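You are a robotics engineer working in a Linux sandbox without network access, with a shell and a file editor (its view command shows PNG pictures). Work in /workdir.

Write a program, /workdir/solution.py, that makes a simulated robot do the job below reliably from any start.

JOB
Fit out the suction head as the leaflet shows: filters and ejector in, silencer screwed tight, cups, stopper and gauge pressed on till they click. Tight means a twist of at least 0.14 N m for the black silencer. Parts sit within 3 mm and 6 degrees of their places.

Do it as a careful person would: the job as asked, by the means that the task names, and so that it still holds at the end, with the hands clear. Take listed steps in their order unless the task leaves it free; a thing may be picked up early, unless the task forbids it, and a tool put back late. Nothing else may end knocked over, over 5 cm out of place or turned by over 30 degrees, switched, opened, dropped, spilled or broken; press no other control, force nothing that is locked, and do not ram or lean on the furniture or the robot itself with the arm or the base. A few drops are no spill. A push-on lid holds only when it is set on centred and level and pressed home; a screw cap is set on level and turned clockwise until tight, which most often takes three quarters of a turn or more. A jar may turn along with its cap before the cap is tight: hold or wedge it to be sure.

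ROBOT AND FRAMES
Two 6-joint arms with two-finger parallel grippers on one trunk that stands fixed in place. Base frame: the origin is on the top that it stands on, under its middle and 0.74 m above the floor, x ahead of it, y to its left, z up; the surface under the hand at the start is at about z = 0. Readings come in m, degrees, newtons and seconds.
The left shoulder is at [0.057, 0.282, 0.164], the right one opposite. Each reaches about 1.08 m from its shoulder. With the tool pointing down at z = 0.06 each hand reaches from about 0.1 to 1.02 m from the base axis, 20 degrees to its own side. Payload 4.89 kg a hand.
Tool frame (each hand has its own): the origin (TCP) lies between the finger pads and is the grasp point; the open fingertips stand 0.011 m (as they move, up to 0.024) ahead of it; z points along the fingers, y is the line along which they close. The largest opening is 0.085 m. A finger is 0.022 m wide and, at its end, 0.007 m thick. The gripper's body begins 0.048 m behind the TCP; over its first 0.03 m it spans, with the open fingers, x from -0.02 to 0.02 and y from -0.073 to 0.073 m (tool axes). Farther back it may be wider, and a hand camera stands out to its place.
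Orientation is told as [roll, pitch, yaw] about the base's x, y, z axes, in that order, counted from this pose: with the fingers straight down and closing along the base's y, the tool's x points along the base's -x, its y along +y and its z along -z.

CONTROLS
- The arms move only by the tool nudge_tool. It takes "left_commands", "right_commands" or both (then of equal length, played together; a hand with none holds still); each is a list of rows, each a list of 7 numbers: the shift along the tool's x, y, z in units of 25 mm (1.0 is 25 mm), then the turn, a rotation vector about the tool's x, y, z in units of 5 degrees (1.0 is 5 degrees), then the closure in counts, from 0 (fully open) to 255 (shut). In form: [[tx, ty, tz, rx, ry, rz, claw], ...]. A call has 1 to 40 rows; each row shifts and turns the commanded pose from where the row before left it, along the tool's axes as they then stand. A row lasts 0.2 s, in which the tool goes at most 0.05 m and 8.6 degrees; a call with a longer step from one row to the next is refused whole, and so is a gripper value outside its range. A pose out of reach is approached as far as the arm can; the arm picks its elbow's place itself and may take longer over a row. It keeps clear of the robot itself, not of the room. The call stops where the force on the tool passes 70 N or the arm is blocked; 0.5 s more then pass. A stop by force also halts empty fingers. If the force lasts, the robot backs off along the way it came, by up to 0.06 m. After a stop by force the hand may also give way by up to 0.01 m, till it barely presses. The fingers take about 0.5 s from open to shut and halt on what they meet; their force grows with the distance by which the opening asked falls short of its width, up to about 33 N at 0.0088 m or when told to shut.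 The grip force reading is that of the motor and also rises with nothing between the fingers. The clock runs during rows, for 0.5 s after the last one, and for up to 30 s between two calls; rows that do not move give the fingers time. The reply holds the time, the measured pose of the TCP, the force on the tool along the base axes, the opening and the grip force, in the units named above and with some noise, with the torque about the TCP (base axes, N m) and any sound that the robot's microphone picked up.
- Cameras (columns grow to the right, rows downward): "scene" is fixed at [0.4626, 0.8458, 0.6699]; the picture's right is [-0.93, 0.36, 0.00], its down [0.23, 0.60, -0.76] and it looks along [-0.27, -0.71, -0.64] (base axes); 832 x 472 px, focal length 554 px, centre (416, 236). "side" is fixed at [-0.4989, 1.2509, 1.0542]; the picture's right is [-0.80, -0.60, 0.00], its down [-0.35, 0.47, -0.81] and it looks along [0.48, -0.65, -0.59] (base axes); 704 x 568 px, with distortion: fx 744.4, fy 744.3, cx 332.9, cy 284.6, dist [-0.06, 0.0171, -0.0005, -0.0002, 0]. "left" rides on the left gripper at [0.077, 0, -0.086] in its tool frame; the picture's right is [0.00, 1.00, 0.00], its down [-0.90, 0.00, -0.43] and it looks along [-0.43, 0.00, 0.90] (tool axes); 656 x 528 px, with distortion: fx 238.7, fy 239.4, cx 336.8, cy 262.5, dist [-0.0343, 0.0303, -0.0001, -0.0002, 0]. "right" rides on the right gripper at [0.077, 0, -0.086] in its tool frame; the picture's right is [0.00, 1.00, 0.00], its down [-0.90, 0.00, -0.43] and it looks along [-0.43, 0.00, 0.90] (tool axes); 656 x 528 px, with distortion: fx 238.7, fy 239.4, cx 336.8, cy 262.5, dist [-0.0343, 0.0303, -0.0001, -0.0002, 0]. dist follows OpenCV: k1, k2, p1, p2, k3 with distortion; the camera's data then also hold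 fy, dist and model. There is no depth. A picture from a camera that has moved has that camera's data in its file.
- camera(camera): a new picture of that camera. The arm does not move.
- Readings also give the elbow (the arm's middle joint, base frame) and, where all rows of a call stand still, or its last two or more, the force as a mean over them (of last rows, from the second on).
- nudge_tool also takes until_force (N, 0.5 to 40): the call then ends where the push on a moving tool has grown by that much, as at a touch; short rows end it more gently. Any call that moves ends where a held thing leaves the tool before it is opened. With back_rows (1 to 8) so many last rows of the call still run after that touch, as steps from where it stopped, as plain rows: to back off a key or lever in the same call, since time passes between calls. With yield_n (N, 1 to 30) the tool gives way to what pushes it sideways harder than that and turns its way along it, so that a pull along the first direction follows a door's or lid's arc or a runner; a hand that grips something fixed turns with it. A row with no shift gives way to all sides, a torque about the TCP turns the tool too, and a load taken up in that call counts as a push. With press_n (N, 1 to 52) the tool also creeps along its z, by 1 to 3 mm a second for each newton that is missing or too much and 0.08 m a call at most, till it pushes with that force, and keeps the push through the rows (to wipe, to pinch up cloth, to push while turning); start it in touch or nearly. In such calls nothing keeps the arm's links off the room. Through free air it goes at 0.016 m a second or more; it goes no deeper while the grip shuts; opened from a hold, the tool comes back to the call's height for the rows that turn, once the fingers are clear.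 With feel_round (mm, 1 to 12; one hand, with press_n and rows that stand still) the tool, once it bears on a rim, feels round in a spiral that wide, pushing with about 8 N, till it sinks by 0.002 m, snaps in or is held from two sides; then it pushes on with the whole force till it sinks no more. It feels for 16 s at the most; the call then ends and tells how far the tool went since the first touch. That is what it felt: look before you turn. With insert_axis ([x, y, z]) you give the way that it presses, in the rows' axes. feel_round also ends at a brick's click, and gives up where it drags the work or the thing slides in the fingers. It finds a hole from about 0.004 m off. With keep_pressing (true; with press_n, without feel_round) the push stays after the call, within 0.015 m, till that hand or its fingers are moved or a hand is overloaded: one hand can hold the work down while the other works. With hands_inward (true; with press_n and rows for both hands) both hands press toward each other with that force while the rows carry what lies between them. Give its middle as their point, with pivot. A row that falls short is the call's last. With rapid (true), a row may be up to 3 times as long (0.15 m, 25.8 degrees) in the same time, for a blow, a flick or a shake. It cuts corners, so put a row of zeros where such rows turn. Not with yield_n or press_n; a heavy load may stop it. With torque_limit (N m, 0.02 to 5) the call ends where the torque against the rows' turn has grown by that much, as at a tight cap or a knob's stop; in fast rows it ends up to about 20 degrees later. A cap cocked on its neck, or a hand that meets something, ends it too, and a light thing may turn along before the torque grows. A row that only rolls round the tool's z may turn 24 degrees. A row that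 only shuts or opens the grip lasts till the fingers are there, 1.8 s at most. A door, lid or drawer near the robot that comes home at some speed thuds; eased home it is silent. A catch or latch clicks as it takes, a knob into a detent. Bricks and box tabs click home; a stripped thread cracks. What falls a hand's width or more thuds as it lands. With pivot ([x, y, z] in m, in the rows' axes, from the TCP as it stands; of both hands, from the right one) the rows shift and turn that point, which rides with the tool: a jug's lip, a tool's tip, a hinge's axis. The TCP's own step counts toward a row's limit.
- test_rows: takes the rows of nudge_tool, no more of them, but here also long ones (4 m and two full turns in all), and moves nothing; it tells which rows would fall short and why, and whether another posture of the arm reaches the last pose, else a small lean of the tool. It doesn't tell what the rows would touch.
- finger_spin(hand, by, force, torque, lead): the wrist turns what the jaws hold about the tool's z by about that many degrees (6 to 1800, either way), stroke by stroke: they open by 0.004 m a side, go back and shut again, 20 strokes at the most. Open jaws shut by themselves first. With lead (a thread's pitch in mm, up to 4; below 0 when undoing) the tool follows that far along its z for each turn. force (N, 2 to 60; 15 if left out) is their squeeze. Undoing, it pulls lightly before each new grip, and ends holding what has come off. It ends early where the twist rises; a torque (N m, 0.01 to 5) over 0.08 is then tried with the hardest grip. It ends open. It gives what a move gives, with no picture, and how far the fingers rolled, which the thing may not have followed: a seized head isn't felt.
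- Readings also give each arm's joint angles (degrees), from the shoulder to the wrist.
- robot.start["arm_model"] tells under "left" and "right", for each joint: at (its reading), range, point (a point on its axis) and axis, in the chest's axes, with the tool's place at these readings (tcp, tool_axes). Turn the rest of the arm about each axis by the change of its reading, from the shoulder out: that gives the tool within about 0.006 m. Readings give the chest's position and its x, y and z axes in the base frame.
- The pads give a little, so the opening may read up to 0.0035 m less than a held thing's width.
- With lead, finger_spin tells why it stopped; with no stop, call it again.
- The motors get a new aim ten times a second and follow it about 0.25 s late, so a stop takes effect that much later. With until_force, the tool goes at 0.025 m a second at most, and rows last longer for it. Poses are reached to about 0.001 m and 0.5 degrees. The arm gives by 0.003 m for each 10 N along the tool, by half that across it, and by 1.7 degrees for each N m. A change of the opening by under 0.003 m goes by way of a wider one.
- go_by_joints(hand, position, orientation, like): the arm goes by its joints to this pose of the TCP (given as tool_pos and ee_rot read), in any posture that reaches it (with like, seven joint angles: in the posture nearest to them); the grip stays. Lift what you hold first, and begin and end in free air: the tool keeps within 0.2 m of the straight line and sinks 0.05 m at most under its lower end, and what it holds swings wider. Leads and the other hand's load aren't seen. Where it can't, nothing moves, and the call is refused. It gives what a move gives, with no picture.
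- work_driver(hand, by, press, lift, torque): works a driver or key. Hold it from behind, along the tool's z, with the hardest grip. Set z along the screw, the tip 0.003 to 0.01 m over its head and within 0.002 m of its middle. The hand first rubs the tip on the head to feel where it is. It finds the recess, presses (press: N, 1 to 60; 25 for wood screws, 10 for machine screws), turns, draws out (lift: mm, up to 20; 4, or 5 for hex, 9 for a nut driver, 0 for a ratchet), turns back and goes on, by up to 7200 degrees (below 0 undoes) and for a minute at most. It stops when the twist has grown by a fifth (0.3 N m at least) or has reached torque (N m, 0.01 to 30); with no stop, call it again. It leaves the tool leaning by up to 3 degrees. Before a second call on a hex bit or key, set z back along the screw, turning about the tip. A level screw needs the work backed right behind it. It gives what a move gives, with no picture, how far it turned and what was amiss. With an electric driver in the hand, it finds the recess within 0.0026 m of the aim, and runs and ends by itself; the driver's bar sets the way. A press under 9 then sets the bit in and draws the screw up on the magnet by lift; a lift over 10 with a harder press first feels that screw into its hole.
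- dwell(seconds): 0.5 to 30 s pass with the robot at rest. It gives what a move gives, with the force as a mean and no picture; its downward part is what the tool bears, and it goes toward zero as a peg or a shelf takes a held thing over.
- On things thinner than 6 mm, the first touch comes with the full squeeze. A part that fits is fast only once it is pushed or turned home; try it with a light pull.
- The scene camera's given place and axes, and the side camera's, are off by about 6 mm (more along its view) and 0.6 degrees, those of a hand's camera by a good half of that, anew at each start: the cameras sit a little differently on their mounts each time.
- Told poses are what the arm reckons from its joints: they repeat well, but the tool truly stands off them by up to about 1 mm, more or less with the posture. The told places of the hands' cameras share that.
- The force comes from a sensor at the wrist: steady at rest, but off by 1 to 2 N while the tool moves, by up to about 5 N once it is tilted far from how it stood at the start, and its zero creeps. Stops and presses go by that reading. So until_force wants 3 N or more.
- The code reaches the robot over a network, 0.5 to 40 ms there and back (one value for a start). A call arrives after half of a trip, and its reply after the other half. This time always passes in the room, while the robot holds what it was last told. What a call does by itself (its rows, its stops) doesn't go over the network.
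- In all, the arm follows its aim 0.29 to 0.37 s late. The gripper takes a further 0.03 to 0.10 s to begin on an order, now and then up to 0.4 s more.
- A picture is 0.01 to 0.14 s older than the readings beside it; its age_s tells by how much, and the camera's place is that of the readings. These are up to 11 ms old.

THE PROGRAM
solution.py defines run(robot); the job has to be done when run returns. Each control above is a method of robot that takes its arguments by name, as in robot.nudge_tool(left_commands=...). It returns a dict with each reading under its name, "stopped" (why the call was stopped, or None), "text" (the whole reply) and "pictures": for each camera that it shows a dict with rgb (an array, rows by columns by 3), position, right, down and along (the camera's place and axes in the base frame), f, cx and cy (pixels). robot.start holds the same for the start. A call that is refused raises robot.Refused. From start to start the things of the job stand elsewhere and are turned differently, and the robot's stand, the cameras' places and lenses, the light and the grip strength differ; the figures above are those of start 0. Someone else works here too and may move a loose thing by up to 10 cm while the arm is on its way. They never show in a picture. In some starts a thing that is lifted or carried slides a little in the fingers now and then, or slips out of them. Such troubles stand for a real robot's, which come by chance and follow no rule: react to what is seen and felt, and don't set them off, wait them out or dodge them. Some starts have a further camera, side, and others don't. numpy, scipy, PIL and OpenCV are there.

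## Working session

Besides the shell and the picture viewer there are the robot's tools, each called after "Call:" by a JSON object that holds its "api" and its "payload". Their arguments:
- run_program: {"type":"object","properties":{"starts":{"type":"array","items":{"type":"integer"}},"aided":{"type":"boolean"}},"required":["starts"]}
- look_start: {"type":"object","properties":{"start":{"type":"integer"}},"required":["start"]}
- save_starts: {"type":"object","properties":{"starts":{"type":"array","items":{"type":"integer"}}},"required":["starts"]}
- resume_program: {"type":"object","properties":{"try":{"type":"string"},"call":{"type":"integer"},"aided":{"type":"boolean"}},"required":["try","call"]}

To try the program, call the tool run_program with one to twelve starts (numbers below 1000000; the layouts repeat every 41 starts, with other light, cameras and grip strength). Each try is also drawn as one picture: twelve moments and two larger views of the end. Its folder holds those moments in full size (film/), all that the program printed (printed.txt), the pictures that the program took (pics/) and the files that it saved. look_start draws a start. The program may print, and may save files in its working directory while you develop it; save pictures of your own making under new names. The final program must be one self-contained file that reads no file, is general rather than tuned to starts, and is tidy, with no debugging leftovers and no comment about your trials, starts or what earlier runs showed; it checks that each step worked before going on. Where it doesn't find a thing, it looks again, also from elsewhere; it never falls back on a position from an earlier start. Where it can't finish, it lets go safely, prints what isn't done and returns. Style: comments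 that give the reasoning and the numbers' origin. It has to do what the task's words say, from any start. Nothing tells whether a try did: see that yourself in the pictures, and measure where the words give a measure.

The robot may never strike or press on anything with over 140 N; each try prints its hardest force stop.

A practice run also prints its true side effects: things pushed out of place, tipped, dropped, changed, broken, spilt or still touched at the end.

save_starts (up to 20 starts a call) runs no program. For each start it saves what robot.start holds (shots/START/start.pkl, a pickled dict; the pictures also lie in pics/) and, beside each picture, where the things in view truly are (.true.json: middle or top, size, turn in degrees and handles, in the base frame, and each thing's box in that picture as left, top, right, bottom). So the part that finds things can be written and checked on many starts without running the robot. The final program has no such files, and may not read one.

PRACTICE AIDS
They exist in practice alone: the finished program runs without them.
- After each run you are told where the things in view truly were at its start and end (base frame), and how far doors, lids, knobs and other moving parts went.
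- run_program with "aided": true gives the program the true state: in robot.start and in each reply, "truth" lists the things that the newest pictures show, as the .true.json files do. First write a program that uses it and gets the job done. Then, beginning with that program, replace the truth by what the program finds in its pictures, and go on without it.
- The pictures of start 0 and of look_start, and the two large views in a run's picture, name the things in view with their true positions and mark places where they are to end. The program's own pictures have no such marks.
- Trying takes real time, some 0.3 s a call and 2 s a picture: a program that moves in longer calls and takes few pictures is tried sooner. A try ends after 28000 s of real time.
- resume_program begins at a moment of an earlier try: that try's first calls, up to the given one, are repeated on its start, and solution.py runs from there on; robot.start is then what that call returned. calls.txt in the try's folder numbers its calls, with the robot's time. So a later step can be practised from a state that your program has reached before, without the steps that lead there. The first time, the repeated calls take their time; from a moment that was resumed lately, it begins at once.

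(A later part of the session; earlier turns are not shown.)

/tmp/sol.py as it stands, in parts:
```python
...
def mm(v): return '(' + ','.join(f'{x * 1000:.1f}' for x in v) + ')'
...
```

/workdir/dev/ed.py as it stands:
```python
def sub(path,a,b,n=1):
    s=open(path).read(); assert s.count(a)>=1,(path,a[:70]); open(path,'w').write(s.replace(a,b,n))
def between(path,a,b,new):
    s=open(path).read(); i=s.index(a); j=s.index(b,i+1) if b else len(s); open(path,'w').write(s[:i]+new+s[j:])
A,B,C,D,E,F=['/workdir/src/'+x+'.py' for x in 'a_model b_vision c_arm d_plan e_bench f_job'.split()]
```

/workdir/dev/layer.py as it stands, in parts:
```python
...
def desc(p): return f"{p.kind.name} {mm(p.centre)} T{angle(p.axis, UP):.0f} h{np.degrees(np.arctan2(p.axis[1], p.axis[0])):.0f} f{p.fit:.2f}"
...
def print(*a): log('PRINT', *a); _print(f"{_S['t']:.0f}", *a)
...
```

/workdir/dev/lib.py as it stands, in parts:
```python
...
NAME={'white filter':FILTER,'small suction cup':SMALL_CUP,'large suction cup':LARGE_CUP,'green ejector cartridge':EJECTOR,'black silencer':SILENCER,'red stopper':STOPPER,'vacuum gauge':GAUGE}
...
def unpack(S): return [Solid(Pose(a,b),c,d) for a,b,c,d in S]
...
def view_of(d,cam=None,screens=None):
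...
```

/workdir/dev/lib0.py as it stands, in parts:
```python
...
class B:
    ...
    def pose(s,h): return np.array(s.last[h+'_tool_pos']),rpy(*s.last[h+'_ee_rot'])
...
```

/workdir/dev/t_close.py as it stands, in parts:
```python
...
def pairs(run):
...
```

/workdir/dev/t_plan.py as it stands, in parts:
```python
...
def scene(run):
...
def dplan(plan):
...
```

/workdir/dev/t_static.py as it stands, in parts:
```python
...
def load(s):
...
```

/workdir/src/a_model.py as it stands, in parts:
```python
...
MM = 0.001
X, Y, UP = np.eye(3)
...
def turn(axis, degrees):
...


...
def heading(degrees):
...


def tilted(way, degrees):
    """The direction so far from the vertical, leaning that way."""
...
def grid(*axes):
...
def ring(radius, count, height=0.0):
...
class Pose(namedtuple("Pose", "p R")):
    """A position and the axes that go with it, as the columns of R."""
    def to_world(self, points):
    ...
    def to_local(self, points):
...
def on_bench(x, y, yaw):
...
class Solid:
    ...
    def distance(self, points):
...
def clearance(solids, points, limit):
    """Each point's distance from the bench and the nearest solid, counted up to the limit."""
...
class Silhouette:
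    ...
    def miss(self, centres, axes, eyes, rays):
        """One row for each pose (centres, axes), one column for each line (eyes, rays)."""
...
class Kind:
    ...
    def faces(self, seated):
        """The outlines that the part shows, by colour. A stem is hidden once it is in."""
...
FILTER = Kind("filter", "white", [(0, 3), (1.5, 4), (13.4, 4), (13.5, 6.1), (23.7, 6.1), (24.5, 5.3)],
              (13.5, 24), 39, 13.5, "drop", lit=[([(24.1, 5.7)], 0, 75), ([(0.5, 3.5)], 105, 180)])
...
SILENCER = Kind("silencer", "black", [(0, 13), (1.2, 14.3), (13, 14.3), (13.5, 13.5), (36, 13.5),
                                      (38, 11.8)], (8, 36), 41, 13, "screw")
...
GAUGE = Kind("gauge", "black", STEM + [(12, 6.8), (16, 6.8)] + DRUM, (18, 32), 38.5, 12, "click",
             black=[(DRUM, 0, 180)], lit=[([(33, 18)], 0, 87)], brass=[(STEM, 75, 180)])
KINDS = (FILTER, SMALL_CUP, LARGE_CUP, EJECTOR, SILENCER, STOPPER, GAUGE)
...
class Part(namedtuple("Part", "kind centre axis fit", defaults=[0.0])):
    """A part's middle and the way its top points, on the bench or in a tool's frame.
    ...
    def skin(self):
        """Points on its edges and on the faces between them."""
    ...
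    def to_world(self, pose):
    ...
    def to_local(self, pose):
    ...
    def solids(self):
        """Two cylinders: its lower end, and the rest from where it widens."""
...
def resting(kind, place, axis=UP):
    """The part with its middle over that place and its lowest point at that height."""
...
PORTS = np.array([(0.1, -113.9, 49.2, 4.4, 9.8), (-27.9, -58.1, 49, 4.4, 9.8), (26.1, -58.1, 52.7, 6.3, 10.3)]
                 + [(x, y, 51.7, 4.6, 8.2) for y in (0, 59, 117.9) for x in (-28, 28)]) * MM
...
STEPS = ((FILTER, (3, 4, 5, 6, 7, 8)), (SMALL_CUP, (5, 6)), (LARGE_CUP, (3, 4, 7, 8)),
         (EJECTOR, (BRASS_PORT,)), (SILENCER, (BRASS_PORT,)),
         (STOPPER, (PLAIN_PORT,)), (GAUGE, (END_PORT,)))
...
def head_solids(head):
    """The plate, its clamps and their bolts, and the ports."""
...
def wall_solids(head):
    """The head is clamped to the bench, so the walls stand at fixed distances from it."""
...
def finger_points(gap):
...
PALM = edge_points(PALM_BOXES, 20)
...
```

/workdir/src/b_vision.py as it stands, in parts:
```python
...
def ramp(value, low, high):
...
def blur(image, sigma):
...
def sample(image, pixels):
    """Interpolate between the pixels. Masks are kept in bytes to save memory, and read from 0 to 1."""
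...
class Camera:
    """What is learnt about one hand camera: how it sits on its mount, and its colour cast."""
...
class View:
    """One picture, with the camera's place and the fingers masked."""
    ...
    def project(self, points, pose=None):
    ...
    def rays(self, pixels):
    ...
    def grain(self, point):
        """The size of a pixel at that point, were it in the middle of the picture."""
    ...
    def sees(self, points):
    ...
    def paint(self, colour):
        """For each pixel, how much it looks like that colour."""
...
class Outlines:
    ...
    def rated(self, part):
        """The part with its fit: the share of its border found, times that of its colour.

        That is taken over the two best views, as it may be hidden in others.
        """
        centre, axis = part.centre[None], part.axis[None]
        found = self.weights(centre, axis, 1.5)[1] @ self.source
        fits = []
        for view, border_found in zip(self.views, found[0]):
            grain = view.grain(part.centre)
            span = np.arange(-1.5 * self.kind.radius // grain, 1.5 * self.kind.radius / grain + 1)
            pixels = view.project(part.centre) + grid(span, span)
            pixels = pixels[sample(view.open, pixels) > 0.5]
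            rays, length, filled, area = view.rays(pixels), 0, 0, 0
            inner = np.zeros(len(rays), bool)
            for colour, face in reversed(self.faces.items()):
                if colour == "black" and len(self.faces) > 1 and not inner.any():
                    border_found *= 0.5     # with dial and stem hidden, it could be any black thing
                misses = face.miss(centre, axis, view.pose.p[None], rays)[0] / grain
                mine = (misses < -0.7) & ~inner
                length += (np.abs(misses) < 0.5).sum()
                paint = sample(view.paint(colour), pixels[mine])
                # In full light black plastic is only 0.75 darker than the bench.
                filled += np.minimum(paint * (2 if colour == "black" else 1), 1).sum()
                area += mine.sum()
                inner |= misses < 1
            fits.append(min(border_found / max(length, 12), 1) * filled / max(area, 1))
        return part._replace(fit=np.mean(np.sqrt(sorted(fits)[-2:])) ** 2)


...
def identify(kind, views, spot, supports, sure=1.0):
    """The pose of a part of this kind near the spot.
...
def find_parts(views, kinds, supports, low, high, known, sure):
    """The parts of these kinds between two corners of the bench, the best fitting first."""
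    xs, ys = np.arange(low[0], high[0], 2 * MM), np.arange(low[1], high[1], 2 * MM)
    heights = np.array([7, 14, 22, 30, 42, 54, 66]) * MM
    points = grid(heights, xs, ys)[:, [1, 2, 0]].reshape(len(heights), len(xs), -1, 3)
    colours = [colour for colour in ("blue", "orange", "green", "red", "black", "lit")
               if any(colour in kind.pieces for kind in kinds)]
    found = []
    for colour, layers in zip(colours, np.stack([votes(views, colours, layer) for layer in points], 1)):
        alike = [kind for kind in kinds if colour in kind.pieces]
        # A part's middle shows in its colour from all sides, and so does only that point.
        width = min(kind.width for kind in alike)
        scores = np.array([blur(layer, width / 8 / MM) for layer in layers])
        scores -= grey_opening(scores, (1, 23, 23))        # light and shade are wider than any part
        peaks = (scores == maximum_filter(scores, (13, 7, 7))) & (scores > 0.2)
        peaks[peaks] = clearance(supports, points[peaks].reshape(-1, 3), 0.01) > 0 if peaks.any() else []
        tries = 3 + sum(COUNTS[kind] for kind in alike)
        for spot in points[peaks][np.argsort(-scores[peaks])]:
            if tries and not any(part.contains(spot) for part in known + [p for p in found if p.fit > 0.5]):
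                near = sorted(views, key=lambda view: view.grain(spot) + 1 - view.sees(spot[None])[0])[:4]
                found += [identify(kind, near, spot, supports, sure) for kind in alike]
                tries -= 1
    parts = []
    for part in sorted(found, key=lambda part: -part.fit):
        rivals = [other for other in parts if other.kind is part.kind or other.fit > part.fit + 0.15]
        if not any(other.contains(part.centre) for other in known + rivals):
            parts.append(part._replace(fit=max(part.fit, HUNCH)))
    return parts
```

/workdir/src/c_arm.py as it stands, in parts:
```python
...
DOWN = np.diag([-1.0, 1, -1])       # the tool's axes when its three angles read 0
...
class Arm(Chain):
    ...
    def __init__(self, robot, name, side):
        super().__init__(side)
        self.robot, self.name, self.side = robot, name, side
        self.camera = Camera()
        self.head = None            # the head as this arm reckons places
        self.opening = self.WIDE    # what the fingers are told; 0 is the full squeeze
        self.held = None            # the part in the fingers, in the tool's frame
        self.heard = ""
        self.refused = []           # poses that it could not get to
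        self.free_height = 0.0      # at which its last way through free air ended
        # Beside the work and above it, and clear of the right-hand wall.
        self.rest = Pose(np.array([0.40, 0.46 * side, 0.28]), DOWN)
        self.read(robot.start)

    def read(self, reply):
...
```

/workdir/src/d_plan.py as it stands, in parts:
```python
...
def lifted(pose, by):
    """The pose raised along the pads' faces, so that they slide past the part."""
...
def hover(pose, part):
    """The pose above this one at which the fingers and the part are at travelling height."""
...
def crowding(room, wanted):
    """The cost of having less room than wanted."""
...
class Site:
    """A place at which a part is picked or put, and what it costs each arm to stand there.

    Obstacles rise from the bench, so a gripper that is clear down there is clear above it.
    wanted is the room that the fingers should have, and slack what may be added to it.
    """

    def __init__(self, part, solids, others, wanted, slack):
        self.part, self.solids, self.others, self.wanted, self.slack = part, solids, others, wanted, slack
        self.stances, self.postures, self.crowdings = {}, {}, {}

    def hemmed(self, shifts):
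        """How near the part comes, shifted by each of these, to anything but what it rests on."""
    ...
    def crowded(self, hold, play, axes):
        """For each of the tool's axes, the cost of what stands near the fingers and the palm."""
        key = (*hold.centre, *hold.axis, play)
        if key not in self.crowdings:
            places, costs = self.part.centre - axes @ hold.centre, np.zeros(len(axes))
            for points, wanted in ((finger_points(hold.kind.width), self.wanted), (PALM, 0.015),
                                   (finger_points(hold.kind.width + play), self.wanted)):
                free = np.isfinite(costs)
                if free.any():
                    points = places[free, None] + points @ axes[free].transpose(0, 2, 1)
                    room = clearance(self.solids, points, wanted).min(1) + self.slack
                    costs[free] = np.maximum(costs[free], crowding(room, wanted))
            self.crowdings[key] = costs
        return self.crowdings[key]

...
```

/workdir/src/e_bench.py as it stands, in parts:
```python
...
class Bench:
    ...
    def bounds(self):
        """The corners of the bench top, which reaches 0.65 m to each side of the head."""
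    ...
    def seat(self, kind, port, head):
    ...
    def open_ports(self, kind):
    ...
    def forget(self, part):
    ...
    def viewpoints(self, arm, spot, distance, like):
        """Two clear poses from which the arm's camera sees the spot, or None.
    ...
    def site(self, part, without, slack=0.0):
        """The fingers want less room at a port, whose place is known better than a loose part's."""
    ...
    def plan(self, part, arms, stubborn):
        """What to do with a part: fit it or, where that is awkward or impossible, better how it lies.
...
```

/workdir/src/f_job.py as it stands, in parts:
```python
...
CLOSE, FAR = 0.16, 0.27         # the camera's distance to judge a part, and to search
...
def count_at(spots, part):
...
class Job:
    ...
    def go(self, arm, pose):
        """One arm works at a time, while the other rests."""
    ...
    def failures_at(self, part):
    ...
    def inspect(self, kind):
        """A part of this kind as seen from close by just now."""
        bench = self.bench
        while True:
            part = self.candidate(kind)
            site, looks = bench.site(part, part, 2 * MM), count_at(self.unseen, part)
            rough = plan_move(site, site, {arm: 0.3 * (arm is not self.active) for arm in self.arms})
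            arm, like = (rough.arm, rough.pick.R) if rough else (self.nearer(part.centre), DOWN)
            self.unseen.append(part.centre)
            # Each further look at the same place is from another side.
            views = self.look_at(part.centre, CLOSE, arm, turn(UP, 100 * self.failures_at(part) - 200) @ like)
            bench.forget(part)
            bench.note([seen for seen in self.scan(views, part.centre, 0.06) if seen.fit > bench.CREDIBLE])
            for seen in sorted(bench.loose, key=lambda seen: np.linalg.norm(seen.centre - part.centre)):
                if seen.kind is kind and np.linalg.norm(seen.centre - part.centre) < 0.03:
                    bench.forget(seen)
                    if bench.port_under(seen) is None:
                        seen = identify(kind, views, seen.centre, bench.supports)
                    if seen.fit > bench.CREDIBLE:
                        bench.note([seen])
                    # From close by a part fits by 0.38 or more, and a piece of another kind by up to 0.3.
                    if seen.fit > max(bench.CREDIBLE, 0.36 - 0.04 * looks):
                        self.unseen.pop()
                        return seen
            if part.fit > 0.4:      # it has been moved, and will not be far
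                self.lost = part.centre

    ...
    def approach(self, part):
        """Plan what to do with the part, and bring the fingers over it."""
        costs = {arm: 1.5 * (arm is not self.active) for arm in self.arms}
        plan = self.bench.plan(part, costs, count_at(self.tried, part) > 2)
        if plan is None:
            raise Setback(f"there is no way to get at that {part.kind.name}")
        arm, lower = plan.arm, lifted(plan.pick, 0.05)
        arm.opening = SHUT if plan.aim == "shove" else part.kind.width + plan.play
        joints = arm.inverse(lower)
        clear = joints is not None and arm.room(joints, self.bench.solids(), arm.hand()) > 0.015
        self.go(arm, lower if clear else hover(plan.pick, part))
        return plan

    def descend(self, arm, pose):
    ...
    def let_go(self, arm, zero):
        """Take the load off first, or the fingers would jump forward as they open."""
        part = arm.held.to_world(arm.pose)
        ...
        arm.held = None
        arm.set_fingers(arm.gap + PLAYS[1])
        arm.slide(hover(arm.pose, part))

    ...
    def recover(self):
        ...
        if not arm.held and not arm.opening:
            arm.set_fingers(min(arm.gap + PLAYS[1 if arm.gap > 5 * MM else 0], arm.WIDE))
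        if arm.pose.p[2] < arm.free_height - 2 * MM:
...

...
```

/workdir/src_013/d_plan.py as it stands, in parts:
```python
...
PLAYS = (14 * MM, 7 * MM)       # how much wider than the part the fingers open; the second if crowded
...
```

```bash
cd /workdir && export OMP_NUM_THREADS=1 && python - <<'EOF'
exec(open('dev/ed.py').read())
sub(F,'''            site, looks = bench.site(part, part, 2 * MM), count_at(self.unseen, part)
''','''            site, failures = bench.site(part, part, 2 * MM), self.failures_at(part)
''')
sub(F,'turn(UP, 100 * self.failures_at(part) - 200) @ like','turn(UP, 50 * failures) @ like')
sub(F,'0.36 - 0.04 * looks','0.36 - 0.02 * failures')
sub(F,'''arm.gap + PLAYS[1 if arm.gap > 5 * MM else 0]''','''arm.gap + PLAYS[1]''')
sub(F,'''        self.go(arm, lower if clear else hover(plan.pick, part))
        return plan
''','''        self.go(arm, lower if clear else above)
        arm.free_height = above.p[2]
        return plan
''')
sub(F,'arm, lower = plan.arm, lifted(plan.pick, 0.05)','arm, lower, above = plan.arm, lifted(plan.pick, 0.05), hover(plan.pick, part)')
sub(C,'# at which its last way through free air ended','# to which it has to rise after a setback')
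between(D,'            places, costs = self.part.centre','            self.crowdings[key] = costs','''            places, costs = self.part.centre - axes @ hold.centre, np.zeros(len(axes))
            shut, wide = finger_points(hold.kind.width), finger_points(hold.kind.width + play)
            for points, wanted, rise in ((shut, self.wanted, 0), (PALM, 0.015, 0), (wide, self.wanted, 0),
                                         (wide, self.wanted, 0.02)):
                free = np.isfinite(costs) & (np.abs(axes[:, 2, 1]) > 0.1 if rise else True)
                if free.any():
                    poses = [lifted(Pose(*pose), rise) for pose in zip(places[free], axes[free])]
                    room = clearance(self.solids, np.array([pose.to_world(points) for pose in poses]), wanted)
                    costs[free] = np.maximum(costs[free], crowding(room.min(1) + self.slack, wanted))
''')
sub(D,'''    Obstacles rise from the bench, so a gripper that is clear down there is clear above it.
''','''    Obstacles rise from the bench, so a gripper that is clear down there is clear straight above.
''')
EOF
cat > /tmp/t.py <<'EOF'
exec(open('dev/t_close.py').read().split("if __name__")[0])
def spill(part,views,colour):
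    out=[]
    for view in views:
        face=part.kind.faces(False)[colour]; grain=view.grain(part.centre)
        span=np.arange(-1.5*part.kind.radius//grain,1.5*part.kind.radius/grain+1); px=view.project(part.centre)+grid(span,span); px=px[sample(view.open,px)>0.5]
        m=face.miss(part.centre[None],part.axis[None],view.pose.p[None],view.rays(px))[0]/grain
        p=sample(view.paint(colour),px); out.append((p[m<-0.7].mean(),p[(m>2)&(m<4)].mean()))
    return np.round(np.mean(out,0),2)
for run in sys.argv[1:]:
    done=set(); real=[]
    for n,d,e in pairs(run):
        V=None
        for t in d['truth']:
            c=np.array(t['centre']); key=(t['name'],tuple(np.round(c*300)),tuple(np.round(d['tool'][0]*30)))
            if t['name'] not in ('white filter','vacuum gauge') or key in done or not any(u['centre']==t['centre'] for u in e['truth']): continue
            if max(np.linalg.norm(c-x['pic']['position']) for x in (d,e))>0.21: continue
            V=V or [view_of(d),view_of(e)]
            if min(v.sees(c+ring(0.012,4)).min() for v in V)<1: continue
            done.add(key); sup=unpack(d['sup'])
            if t['name']=='white filter':
                if len(real)<9: p=identify(FILTER,V,c+[0.002,-0.002,0.003],sup,0.5); real.append(f'{p.fit:.2f}{spill(p,V,"white")}')
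            else:
                for k in (FILTER,SILENCER):
                    p=identify(k,V,c+[0.002,-0.002,0.008],sup); print('  false',n,desc(p),spill(p,V,k.colour), 'gauge',round(identify(GAUGE,V,c,sup,0.5).fit,2) if k is FILTER else '')
    print(run,*real,flush=True)
EOF
python /tmp/t.py runs/013_start{12,17,4} >/tmp/o1 & python /tmp/t.py runs/013_start{8,9,15}; wait; cat /tmp/o1
```

```text
  false 43 filter (463.5,-123.2,28.8) T45 h-124 f0.22 [0.65 0.4 ] gauge 0.47
  false 43 silencer (457.8,-119.8,15.0) T90 h-9 f0.08 [0.24 0.06] gauge 
  false 53 filter (455.9,-118.3,31.3) T59 h140 f0.23 [0.8  0.58] gauge 0.49
  false 53 silencer (456.4,-112.2,14.1) T92 h1 f0.03 [0.15 0.09] gauge 
  false 55 filter (466.8,-119.3,5.8) T80 h180 f0.19 [0.78 0.52] gauge 0.48
  false 55 silencer (456.4,-119.0,31.6) T143 h-38 f0.04 [0.12 0.08] gauge 
  false 57 filter (459.3,-124.4,25.1) T42 h-115 f0.28 [0.87 0.57] gauge 0.44
  false 57 silencer (464.8,-123.0,18.0) T61 h57 f0.07 [0.25 0.01] gauge 
  false 111 filter (277.5,30.6,61.9) T36 h-113 f0.29 [0.91 0.55] gauge 0.47
  false 111 silencer (278.3,36.9,66.1) T31 h-176 f0.04 [0.11 0.01] gauge 
runs/013_start8 0.25[0.45 0.  ] 0.48[0.71 0.  ] 0.35[0.61 0.01] 0.32[0.54 0.  ] 0.30[0.55 0.  ] 0.48[0.69 0.01] 0.40[0.66 0.03] 0.58[0.82 0.  ] 0.45[0.67 0.01]
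  false 116 filter (337.5,-428.0,33.0) T122 h-100 f0.23 [0.71 0.38] gauge 0.35
  false 116 silencer (348.8,-436.5,23.0) T38 h-55 f0.02 [0.08 0.03] gauge 
  false 204 filter (348.5,-435.9,8.9) T126 h-14 f0.23 [0.74 0.52] gauge 0.35
  false 204 silencer (349.0,-436.5,22.8) T43 h-38 f0.03 [0.1  0.05] gauge 
  false 208 filter (227.2,-117.7,66.7) T34 h-115 f0.29 [0.93 0.56] gauge 0.42
  false 208 silencer (231.3,-113.8,62.9) T29 h-175 f0.03 [0.1  0.01] gauge 
runs/013_start9 0.52[0.86 0.  ] 0.60[0.86 0.01] 0.37[0.59 0.  ] 0.41[0.79 0.02] 0.60[0.81 0.  ] 0.63[0.8 0. ] 0.59[0.8 0. ] 0.53[0.85 0.  ] 0.50[0.83 0.04]
  false 59 filter (181.6,-37.7,24.4) T20 h-53 f0.29 [0.94 0.53] gauge 0.45
  false 59 silencer (181.8,-26.7,20.2) T120 h48 f0.02 [0.09 0.03] gauge 
  false 61 filter (176.6,-34.6,26.0) T37 h-161 f0.33 [0.98 0.7 ] gauge 0.46
  false 61 silencer (185.5,-30.6,14.1) T92 h-27 f0.02 [0.09 0.03] gauge 
  false 63 filter (175.6,-35.8,25.5) T25 h-169 f0.32 [0.99 0.68] gauge 0.5
  false 63 silencer (181.6,-28.4,19.9) T138 h2 f0.02 [0.08 0.04] gauge 
  false 72 filter (177.2,-34.7,26.8) T32 h-154 f0.34 [0.98 0.7 ] gauge 0.52
  false 72 silencer (183.6,-27.4,22.7) T44 h32 f0.02 [0.08 0.03] gauge 
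  false 200 filter (188.0,-27.3,31.7) T51 h-0 f0.38 [0.98 0.51] gauge 0.59
  false 200 silencer (179.1,-31.0,14.3) T90 h-42 f0.14 [0.51 0.07] gauge 
  false 202 filter (175.7,-38.7,32.8) T63 h142 f0.34 [0.95 0.47] gauge 0.49
  false 202 silencer (184.4,-26.5,18.0) T64 h-137 f0.03 [0.14 0.1 ] gauge 
  false 206 filter (192.3,-27.7,30.5) T57 h-93 f0.26 [0.86 0.49] gauge 0.45
  false 206 silencer (180.7,-32.6,14.1) T92 h-135 f0.04 [0.16 0.09] gauge 
  false 214 filter (184.6,-32.5,28.9) T49 h-34 f0.21 [0.77 0.62] gauge 0.4
  false 214 silencer (180.1,-30.8,19.3) T161 h163 f0.01 [0.05 0.06] gauge 
  false 294 filter (185.6,-36.7,30.4) T43 h-127 f0.30 [0.99 0.53] gauge 0.58
  false 294 silencer (183.7,-32.1,17.8) T160 h122 f0.10 [0.31 0.17] gauge 
  false 296 filter (187.0,-38.4,34.2) T68 h30 f0.31 [0.98 0.53] gauge 0.52
  false 296 silencer (185.7,-28.5,22.4) T50 h-37 f0.11 [0.29 0.02] gauge 
  false 332 filter (185.5,-22.2,28.3) T36 h97 f0.30 [0.99 0.69] gauge 0.45
  false 332 silencer (179.0,-26.7,39.7) T121 h-52 f0.02 [0.05 0.03] gauge 
  false 408 filter (181.6,-17.3,32.9) T48 h168 f0.33 [0.97 0.52] gauge 0.64
  false 408 silencer (177.9,-27.7,14.1) T92 h-136 f0.05 [0.16 0.02] gauge 
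  false 410 filter (180.3,-17.3,33.9) T52 h171 f0.31 [0.97 0.51] gauge 0.6
  false 410 silencer (183.7,-29.3,20.7) T124 h-62 f0.05 [0.21 0.11] gauge 
  false 412 filter (182.4,-21.4,28.2) T34 h75 f0.32 [0.99 0.62] gauge 0.58
  false 412 silencer (182.1,-27.1,14.3) T90 h10 f0.03 [0.17 0.04] gauge 
runs/013_start15 0.38[0.72 0.  ] 0.52[0.79 0.  ] 0.66[0.95 0.  ] 0.44[0.79 0.  ] 0.42[0.71 0.04] 0.51[0.82 0.  ] 0.66[0.92 0.  ] 0.46[0.8  0.08] 0.46[0.74 0.01]
  false 91 filter (269.7,-105.8,12.2) T0 h0 f0.21 [0.75 0.5 ] gauge 0.44
  false 91 silencer (278.7,-112.1,20.4) T98 h87 f0.25 [0.71 0.42] gauge 
  false 101 filter (272.1,-112.2,12.2) T0 h0 f0.20 [0.88 0.59] gauge 0.39
  false 101 silencer (277.5,-111.7,20.7) T92 h-98 f0.18 [0.52 0.45] gauge 
  false 105 filter (270.1,-116.1,35.2) T100 h74 f0.28 [0.82 0.18] gauge 0.38
  false 105 silencer (277.8,-114.2,21.4) T157 h-91 f0.20 [0.65 0.5 ] gauge 
  false 107 filter (268.3,-118.4,36.2) T58 h57 f0.24 [0.91 0.26] gauge 0.36
  false 107 silencer (277.7,-112.8,23.4) T90 h-102 f0.20 [0.56 0.43] gauge 
  false 185 filter (266.0,-121.1,33.5) T27 h40 f0.30 [0.91 0.35] gauge 0.41
  false 185 silencer (280.0,-110.7,29.3) T55 h105 f0.21 [0.58 0.3 ] gauge 
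  false 197 filter (272.6,-113.1,31.4) T43 h91 f0.33 [0.92 0.47] gauge 0.49
  false 197 silencer (277.1,-110.8,25.8) T80 h-94 f0.20 [0.49 0.31] gauge 
  false 201 filter (265.7,-121.5,32.0) T28 h34 f0.28 [0.92 0.47] gauge 0.41
  false 201 silencer (274.5,-111.6,28.7) T125 h-67 f0.16 [0.4 0.3] gauge 
  false 213 filter (272.4,-107.2,33.7) T136 h103 f0.26 [0.82 0.36] gauge 0.39
  false 213 silencer (279.8,-112.5,38.8) T101 h-75 f0.20 [0.56 0.27] gauge 
  false 217 filter (268.3,-119.5,33.3) T31 h58 f0.25 [0.91 0.46] gauge 0.41
  false 217 silencer (276.8,-113.0,25.2) T88 h76 f0.17 [0.44 0.35] gauge 
  false 241 filter (270.8,-113.7,37.0) T83 h-113 f0.28 [0.86 0.19] gauge 0.44
  false 241 silencer (277.3,-111.3,19.1) T142 h-127 f0.29 [0.63 0.36] gauge 
  false 311 filter (272.1,-111.6,37.6) T37 h-137 f0.31 [0.9  0.42] gauge 0.46
  false 311 silencer (277.3,-111.7,25.0) T78 h-94 f0.14 [0.42 0.24] gauge 
  false 315 filter (272.4,-106.6,26.1) T94 h-74 f0.30 [0.86 0.53] gauge 0.33
  false 315 silencer (281.2,-117.4,24.4) T12 h-60 f0.08 [0.36 0.31] gauge 
  false 323 filter (268.6,-119.5,38.2) T43 h52 f0.38 [0.89 0.21] gauge 0.42
  false 323 silencer (279.5,-112.6,18.0) T84 h86 f0.28 [0.76 0.49] gauge 
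  false 327 filter (270.2,-120.9,12.2) T0 h0 f0.20 [0.81 0.53] gauge 0.41
  false 327 silencer (276.4,-112.3,23.3) T90 h-101 f0.16 [0.41 0.36] gauge 
  false 331 filter (270.0,-117.7,39.2) T137 h-140 f0.46 [0.89 0.21] gauge 0.48
  false 331 silencer (279.0,-111.9,16.0) T92 h-93 f0.25 [0.73 0.55] gauge 
  false 393 filter (271.2,-114.4,35.6) T59 h81 f0.32 [0.93 0.46] gauge 0.44
  false 393 silencer (278.8,-110.8,27.7) T83 h-90 f0.20 [0.5  0.24] gauge 
  false 411 filter (265.4,-121.2,31.9) T30 h31 f0.22 [0.92 0.4 ] gauge 0.46
  false 411 silencer (278.3,-113.7,22.8) T149 h-92 f0.22 [0.47 0.38] gauge 
  false 419 filter (272.4,-106.7,40.0) T153 h106 f0.36 [0.84 0.34] gauge 0.4
  false 419 silencer (278.7,-112.5,27.9) T139 h-74 f0.16 [0.52 0.3 ] gauge 
runs/013_start12 0.51[0.84 0.  ] 0.45[0.78 0.  ] 0.56[0.81 0.  ] 0.63[0.85 0.01] 0.47[0.75 0.  ] 0.50[0.77 0.  ] 0.56[0.83 0.  ] 0.41[0.75 0.1 ] 0.54[0.81 0.  ]
  false 28 filter (368.6,-289.6,19.6) T25 h-65 f0.23 [0.78 0.48] gauge 0.38
  false 28 silencer (367.7,-280.0,36.6) T128 h-125 f0.03 [0.11 0.29] gauge 
  false 50 filter (378.0,-285.2,22.4) T28 h-70 f0.22 [0.74 0.48] gauge 0.33
  false 50 silencer (372.5,-280.1,30.0) T88 h47 f0.03 [0.18 0.49] gauge 
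  false 111 filter (368.9,-291.9,19.1) T154 h83 f0.22 [0.74 0.48] gauge 0.34
  false 111 silencer (365.9,-285.8,43.1) T29 h-21 f0.04 [0.19 0.38] gauge 
  false 121 filter (366.0,-285.3,17.7) T65 h178 f0.16 [0.81 0.67] gauge 0.31
  false 121 silencer (372.4,-280.7,37.3) T114 h-82 f0.03 [0.14 0.43] gauge 
  false 123 filter (372.3,-286.0,20.7) T113 h-97 f0.19 [0.72 0.47] gauge 0.29
  false 123 silencer (376.0,-281.4,39.3) T135 h88 f0.04 [0.26 0.46] gauge 
  false 141 filter (367.1,-284.6,28.1) T44 h-170 f0.18 [0.75 0.49] gauge 0.43
  false 141 silencer (365.7,-289.0,32.9) T33 h-78 f0.11 [0.33 0.32] gauge 
  false 145 filter (367.5,-291.6,21.8) T153 h102 f0.24 [0.81 0.53] gauge 0.38
  false 145 silencer (369.6,-280.2,35.1) T50 h44 f0.03 [0.1  0.33] gauge 
  false 149 filter (377.7,-284.2,5.3) T37 h-38 f0.25 [0.84 0.62] gauge 0.34
  false 149 silencer (374.2,-280.9,33.8) T70 h102 f0.03 [0.16 0.51] gauge 
  false 182 filter (368.7,-279.1,24.0) T46 h68 f0.22 [0.8  0.49] gauge 0.35
  false 182 silencer (366.4,-271.7,35.5) T89 h-176 f0.06 [0.3  0.44] gauge 
  false 218 filter (376.0,-285.1,20.6) T41 h42 f0.20 [0.72 0.45] gauge 0.32
  false 218 silencer (372.8,-281.9,35.2) T72 h88 f0.03 [0.15 0.41] gauge 
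  false 220 filter (362.0,-281.3,36.2) T40 h-160 f0.27 [0.82 0.45] gauge 0.39
  false 220 silencer (370.0,-296.5,30.2) T162 h-101 f0.07 [0.37 0.35] gauge 
  false 222 filter (367.8,-289.6,19.3) T36 h-63 f0.22 [0.81 0.49] gauge 0.37
  false 222 silencer (369.5,-281.2,31.8) T54 h69 f0.02 [0.1  0.34] gauge 
  false 256 filter (371.5,-287.2,31.6) T122 h160 f0.27 [0.71 0.45] gauge 0.41
  false 256 silencer (371.6,-288.9,23.4) T122 h-21 f0.10 [0.42 0.18] gauge 
  false 258 filter (371.5,-288.0,31.9) T38 h-40 f0.22 [0.75 0.49] gauge 0.41
  false 258 silencer (372.1,-295.9,25.5) T180 h-112 f0.08 [0.33 0.17] gauge 
  false 298 filter (376.1,-281.7,31.6) T31 h35 f0.25 [0.81 0.57] gauge 0.32
  false 298 silencer (377.9,-281.7,30.4) T43 h-64 f0.09 [0.38 0.53] gauge 
  false 326 filter (375.9,-293.3,47.6) T32 h-140 f0.28 [0.8 0.5] gauge 0.38
  false 326 silencer (369.8,-289.0,32.6) T88 h160 f0.07 [0.26 0.22] gauge 
runs/013_start17 0.36[0.56 0.  ] 0.57[0.81 0.  ] 0.26[0.54 0.  ] 0.56[0.84 0.  ] 0.38[0.7 0. ] 0.57[0.8 0. ] 0.32[0.69 0.12] 0.54[0.8 0. ] 0.46[0.8 0. ]
  false 57 filter (218.9,-363.0,30.8) T50 h-87 f0.10 [0.36 0.26] gauge 0.29
  false 57 silencer (220.8,-359.1,17.6) T90 h88 f0.04 [0.19 0.2 ] gauge 
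  false 113 filter (222.9,-363.4,32.5) T65 h-84 f0.10 [0.32 0.23] gauge 0.22
  false 113 silencer (222.7,-361.5,22.9) T29 h154 f0.04 [0.12 0.16] gauge 
  false 220 filter (228.3,-360.0,35.9) T80 h-38 f0.15 [0.48 0.31] gauge 0.34
  false 220 silencer (223.5,-357.1,21.9) T55 h-58 f0.04 [0.12 0.12] gauge 
  false 224 filter (233.0,-12.3,70.0) T60 h170 f0.29 [0.91 0.64] gauge 0.52
  false 224 silencer (234.4,-18.2,55.8) T23 h-157 f0.03 [0.12 0.07] gauge 
runs/013_start4 0.43[0.63 0.  ] 0.47[0.79 0.  ] 0.67[0.87 0.  ] 0.33[0.65 0.  ] 0.50[0.76 0.  ] 0.61[0.87 0.  ] 0.57[0.85 0.  ] 0.68[0.9 0. ] 0.41[0.76 0.12]
```

```bash
cd /workdir && export OMP_NUM_THREADS=1 && python - <<'EOF'
exec(open('dev/ed.py').read())
sub(B,'''                filled += np.minimum(paint * (2 if colour == "black" else 1), 1).sum()
''','''                filled += np.minimum(paint * (2 if colour == "black" else 1), 1).sum()
                if colour == "white":       # a piece of the dial has white all round it, a filter has not
                    beside = sample(view.paint(colour), pixels[np.abs(misses - 3) < 1])
                    filled *= 1 - 0.8 * ramp(beside.sum() / max(len(beside), 1), 0.1, 0.4)
''')
sub(B,'other.fit > part.fit + 0.15]','other.fit > part.fit + 0.05]')
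sub(F,'''# From close by a part fits by 0.38 or more, and a piece of another kind by up to 0.3.
                    if seen.fit > max(bench.CREDIBLE, 0.36 - 0.02 * failures):''','''# A doubtful fit is taken only when the part has shown no better from other sides.
                    if seen.fit > max(bench.CREDIBLE, 0.32 - 0.03 * failures):''')
EOF
python /tmp/t.py runs/013_start{12,17} | grep -v silencer | awk '/false/{printf "%s ",$7; next}{print}' >/tmp/o1 & python /tmp/t.py runs/013_start{15,4} | grep -v silencer | awk '/false/{printf "%s ",$7; next}{print}'; wait; cat /tmp/o1; cat dev/t_survey.py
```

```text
f0.06 f0.07 f0.06 f0.07 f0.11 f0.07 f0.05 f0.04 f0.06 f0.06 f0.06 f0.07 f0.06 f0.06 runs/013_start15 0.38[0.72 0.  ] 0.52[0.79 0.  ] 0.66[0.95 0.  ] 0.44[0.79 0.  ] 0.42[0.71 0.04] 0.51[0.82 0.  ] 0.66[0.92 0.  ] 0.42[0.8  0.08] 0.46[0.74 0.01]
f0.06 f0.07 f0.07 f0.06 runs/013_start4 0.43[0.63 0.  ] 0.47[0.79 0.  ] 0.67[0.87 0.  ] 0.33[0.65 0.  ] 0.50[0.76 0.  ] 0.61[0.87 0.  ] 0.57[0.85 0.  ] 0.68[0.9 0. ] 0.34[0.76 0.12]
f0.10 f0.09 f0.21 f0.13 f0.12 f0.07 f0.06 f0.08 f0.05 f0.16 f0.09 f0.06 f0.27 f0.07 f0.32 f0.06 f0.07 f0.15 runs/013_start12 0.51[0.84 0.  ] 0.45[0.78 0.  ] 0.56[0.81 0.  ] 0.63[0.85 0.01] 0.47[0.75 0.  ] 0.50[0.77 0.  ] 0.56[0.83 0.  ] 0.36[0.75 0.1 ] 0.54[0.81 0.  ]
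f0.05 f0.04 f0.04 f0.03 f0.04 f0.04 f0.05 f0.05 f0.04 f0.04 f0.06 f0.04 f0.05 f0.04 f0.05 f0.06 runs/013_start17 0.36[0.56 0.  ] 0.57[0.81 0.  ] 0.26[0.54 0.  ] 0.56[0.84 0.  ] 0.38[0.7 0. ] 0.57[0.8 0. ] 0.27[0.69 0.12] 0.54[0.8 0. ] 0.46[0.8 0. ]
exec(open('dev/lib.py').read())
for run in sys.argv[2:]:
    S,V,T=survey_views(run); t0=time.time(); hy=S['head'][0]
    sup=unpack(rec(run,len(V))['sup']) if run[5:8]<'012' else unpack(S['sup'])
    parts=[unp(p) for p in S['loose']] if sys.argv[1]=='saved' else find_parts(V,KINDS,sup,(0.02,hy[1]-0.64),hy[:2]+[0.43,0.64],[],0.5)
    print(run[5:],len(V),len(S['sup'])-12,len(S['screens']),round(time.time()-t0),report(parts,T,4,0.28))
    if os.environ.get('H'): print('   hunches',[f"{p.kind.name[:3]}{p.fit:.2f}" for p in parts if p.fit<=0.25])
```

```bash
cd /workdir && export OMP_NUM_THREADS=1 && sed -i 's/max(len(beside), 1), 0.1, 0.4)/max(len(beside), 1), 0.12, 0.4)/' src/b_vision.py && cat > dev/t_rand.py <<'EOF'
"plans for parts put at random close to things"
exec(open('dev/t_plan.py').read())
import collections
rng=np.random.default_rng(int(sys.argv[1])); N=int(sys.argv[2]); cnt=collections.Counter(); worst=0
for run in sys.argv[3:]:
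    j,b=scene(run); base=b.loose; n=0
    while n<N:
        kind=KINDS[rng.integers(7)]; tilt=rng.choice([0,0,180]+list(kind.rests[2:])); axis=tilted(heading(rng.uniform(0,360)),tilt) if 0<tilt<180 else UP*(1 if tilt==0 else -1)
        xy=b.head.p[:2]+[rng.uniform(-0.2,0.3),rng.uniform(-0.47,0.47)]
        if xy[0]<0.08: continue
        b.loose=base; z=0
        for s in b.supports:
            if not s.is_round and s.distance(np.r_[xy,s.bounds[1,2]-MM])<0: z=max(z,s.bounds[1,2])
        p=resting(kind,np.r_[xy,z],axis)._replace(fit=1.0)
        if clearance(b.solids(),p.skin()+0.5*MM*UP,0.01).min()<0.3*MM: continue
        h=b.site(p,None).hemmed(0*UP[None])[0]
        if h>0.012: continue
        n+=1; b.loose=base+[p]; t0=time.time(); plan=b.plan(p,dict.fromkeys(j.arms,0),False); dt=time.time()-t0; worst=max(worst,dt)
        view=any(b.viewpoints(a,p.centre,CLOSE,DOWN) for a in j.arms)
        cnt[plan.aim if plan else 'NONE']+=1
        if not plan or not view or dt>8 or (plan.aim=='shove' and plan.cost>5): print(run[9:],desc(p),'local',mm(b.head.to_local(p.centre)),f'h{h*1000:.0f} {dt:.0f}s','' if view else 'NOVIEW',dplan(plan),flush=True)
print(cnt,worst)
EOF
python dev/t_rand.py 1 30 runs/013_start{3,15,4} > /tmp/o1 2>&1 & python dev/t_rand.py 2 30 runs/013_start{12,9} runs/012_start6; wait; cat /tmp/o1
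```

```text
start12 stopper (568.9,-380.6,7.8) T90 h-142 f1.00 local (284.0,-428.5,7.8) h6 1s  r SHOVE c5.6 tip(597.9,-384.6,7.6) by(-19.0,0.0,0.0) tilt25
start12 gauge (159.3,446.6,16.5) T180 h-180 f1.00 local (-126.0,398.5,16.5) h6 2s  NONE
start9 large cup (114.2,-337.7,16.8) T0 h0 f1.00 local (-122.9,-335.2,16.8) h3 4s  NONE
start9 gauge (146.8,-470.4,16.5) T0 h0 f1.00 local (-90.4,-467.9,16.5) h2 3s  NONE
start9 stopper (156.0,422.3,7.8) T90 h145 f1.00 local (-80.5,424.8,7.8) h3 1s  NONE
start9 gauge (113.0,325.4,16.5) T180 h-180 f1.00 local (-123.6,327.9,16.5) h11 5s  NONE
start9 small cup (144.5,458.9,12.3) T86 h-72 f1.00 local (-91.9,461.4,12.3) h1 1s  NONE
start6 gauge (138.8,482.1,16.5) T0 h0 f1.00 local (-48.3,385.9,16.5) h3 3s  NONE
Counter({'fit': 42, 'free': 16, 'turn': 15, 'shove': 10, 'NONE': 7}) 5.177563428878784
start15 silencer (137.8,367.0,19.0) T0 h0 f1.00 local (-146.9,220.5,19.0) h2 2s  NONE
start4 filter (418.9,-363.0,12.2) T180 h-180 f1.00 local (184.0,-458.8,12.2) h6 2s  NONE
Counter({'fit': 45, 'free': 21, 'turn': 18, 'shove': 4, 'NONE': 2}) 2.270401954650879
```

```bash
cd /workdir && export OMP_NUM_THREADS=1 && cat > dev/t_all.py <<'EOF'
"plans for the true parts of layouts 0-30, with the head placed by its brass port in the scene picture"
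exec(open('dev/t_plan.py').read())
import json
def head_of(n):
    st=pickle.load(open(f'shots/{n}/start.pkl','rb')); pic=st['pictures']['scene']
    v=View(pic,Camera(),Pose(np.array([5.,0,5]),np.eye(3)),0.085,[]); v.open[:]=255
    cands=grid([0.185,0.235,0.285],[-0.054,-0.004,0.046,0.096,0.146],[0])
    def sc(c):
        px=v.project(c+PORTS[2,:3]-[0,0,0.005]); return blur(v.paint('brass').astype(np.float32),8)[int(px[1]),int(px[0])]
    s=[sc(c) for c in cands]; return cands[np.argmax(s)],max(s)
for n in map(int,sys.argv[1:]):
    T={}
    for f in glob.glob(f'shots/{n}/pics/*.true.json'):
        for t in json.load(open(f))['things']: T[t['name'],tuple(t['centre'])]=t
    c,s=head_of(n); j=Job(R); b=j.bench; b.head=on_bench(*c[:2],0); b.screens=wall_solids(b.head); b.supports=head_solids(b.head)
    b.loose=[Part(NAME[t['name']],np.array(t['centre']),UP,1.0) for t in T.values() if t['name'] in NAME and t['tilt']<3]; o=[]
    for kind,ports in STEPS:
        for p in [p for p in b.loose if p.kind is kind]:
            plan=b.plan(p,dict.fromkeys(j.arms,0),False); view=any(b.viewpoints(a,p.centre,CLOSE,DOWN) for a in j.arms)
            if plan is None or plan.cost>7 or plan.aim!='fit' or not view: o.append(f"{kind.name[:5]} {np.round(p.centre[:2]*1000).astype(int)} "+('' if view else 'NOVIEW ')+dplan(plan))
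            b.forget(p); b.fitted[kind,plan.goal if plan and plan.aim=='fit' else b.open_ports(kind)[0]]=None
            b.fitted={k:b.seat(*k,b.head) for k in b.fitted}
    print(n,mm(c[:2]),round(s),len(T),'; '.join(o),flush=True)
EOF
python dev/t_all.py $(seq 0 2 30) > /tmp/o1 2>&1 & python dev/t_all.py $(seq 1 2 29) > /tmp/o2 2>&1; wait; sort -n /tmp/o1 /tmp/o2
```

```text
0 (285.0,46.0) 40 16 
1 (285.0,46.0) 39 16 
2 (285.0,-54.0) 33 16 silen [ 208 -341] r turn c2.0 lean-30 play14 tilt30 via T0
3 (285.0,-4.0) 43 16 
4 (235.0,96.0) 35 16 
5 (285.0,46.0) 32 16 
6 (185.0,96.0) 35 16 silen [ 261 -343] r turn c0.7 lean-15 play14 tilt15 via T0
7 (285.0,-54.0) 27 16 silen [ 217 -333] r turn c0.8 lean-15 play14 tilt15 via T0
8 (285.0,146.0) 43 16 
9 (235.0,-4.0) 52 16 
10 (235.0,-4.0) 16 16 filte [ 181 -395] r turn c4.3 lean-45 play14 tilt45 via T0; filte [296 -90] r free c4.5 lean0 play14 tilt0; silen [ 297 -480] r turn c0.7 lean-15 play14 tilt15 via T0
11 (285.0,-4.0) 38 16 
12 (285.0,46.0) 48 16 
13 (285.0,146.0) 23 16 
14 (285.0,146.0) 64 16 
15 (285.0,146.0) 40 16 
16 (285.0,-54.0) 39 16 
17 (285.0,-54.0) 51 16 silen [ 214 -408] r turn c1.9 lean-30 play14 tilt30 via T0
18 (285.0,-4.0) 22 16 
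19 (285.0,96.0) 29 16 
20 (185.0,-54.0) 0 16 filte [ 158 -490] r turn c4.3 lean-45 play14 tilt45 via T0; small [152   5] NONE; small [142  72] NONE
21 (285.0,46.0) 29 16 silen [ 210 -270] r turn c0.8 lean-15 play14 tilt15 via T0
22 (285.0,-54.0) 33 16 
23 (285.0,146.0) 32 16 
24 (235.0,-4.0) 41 16 filte [  87 -289] r turn c4.7 lean-45 play14 tilt45 via T0
25 (285.0,146.0) 55 16 silen [ 137 -259] r turn c1.0 lean-15 play14 tilt15 via T0
26 (285.0,-54.0) 27 16 large [326  61] NONE; silen [ 171 -361] r turn c4.0 lean-45 play14 tilt45 via T0
27 (285.0,-54.0) 54 16 
28 (285.0,46.0) 26 16 
29 (285.0,46.0) 35 16 
30 (285.0,-54.0) 42 16 
```

```bash
cd /workdir && python - <<'EOF'
import cv2,numpy as np,json
ims=[cv2.imread(f'shots/{n}/pics/000_scene.png') for n in (10,20,26,24)]
cv2.imwrite('/tmp/a.png',np.vstack([np.hstack(ims[:2]),np.hstack(ims[2:])]))
for t in json.load(open('shots/26/pics/000_scene.true.json'))['things']:
    if 'large' in t['name']: print(t['centre'],t['tilt'])
EOF
```

```text
[0.326, 0.061, 0.017] 0
[0.132, 0.026, 0.017] 0
[0.181, -0.07, 0.017] 0
[0.482, 0.208, 0.017] 0
```

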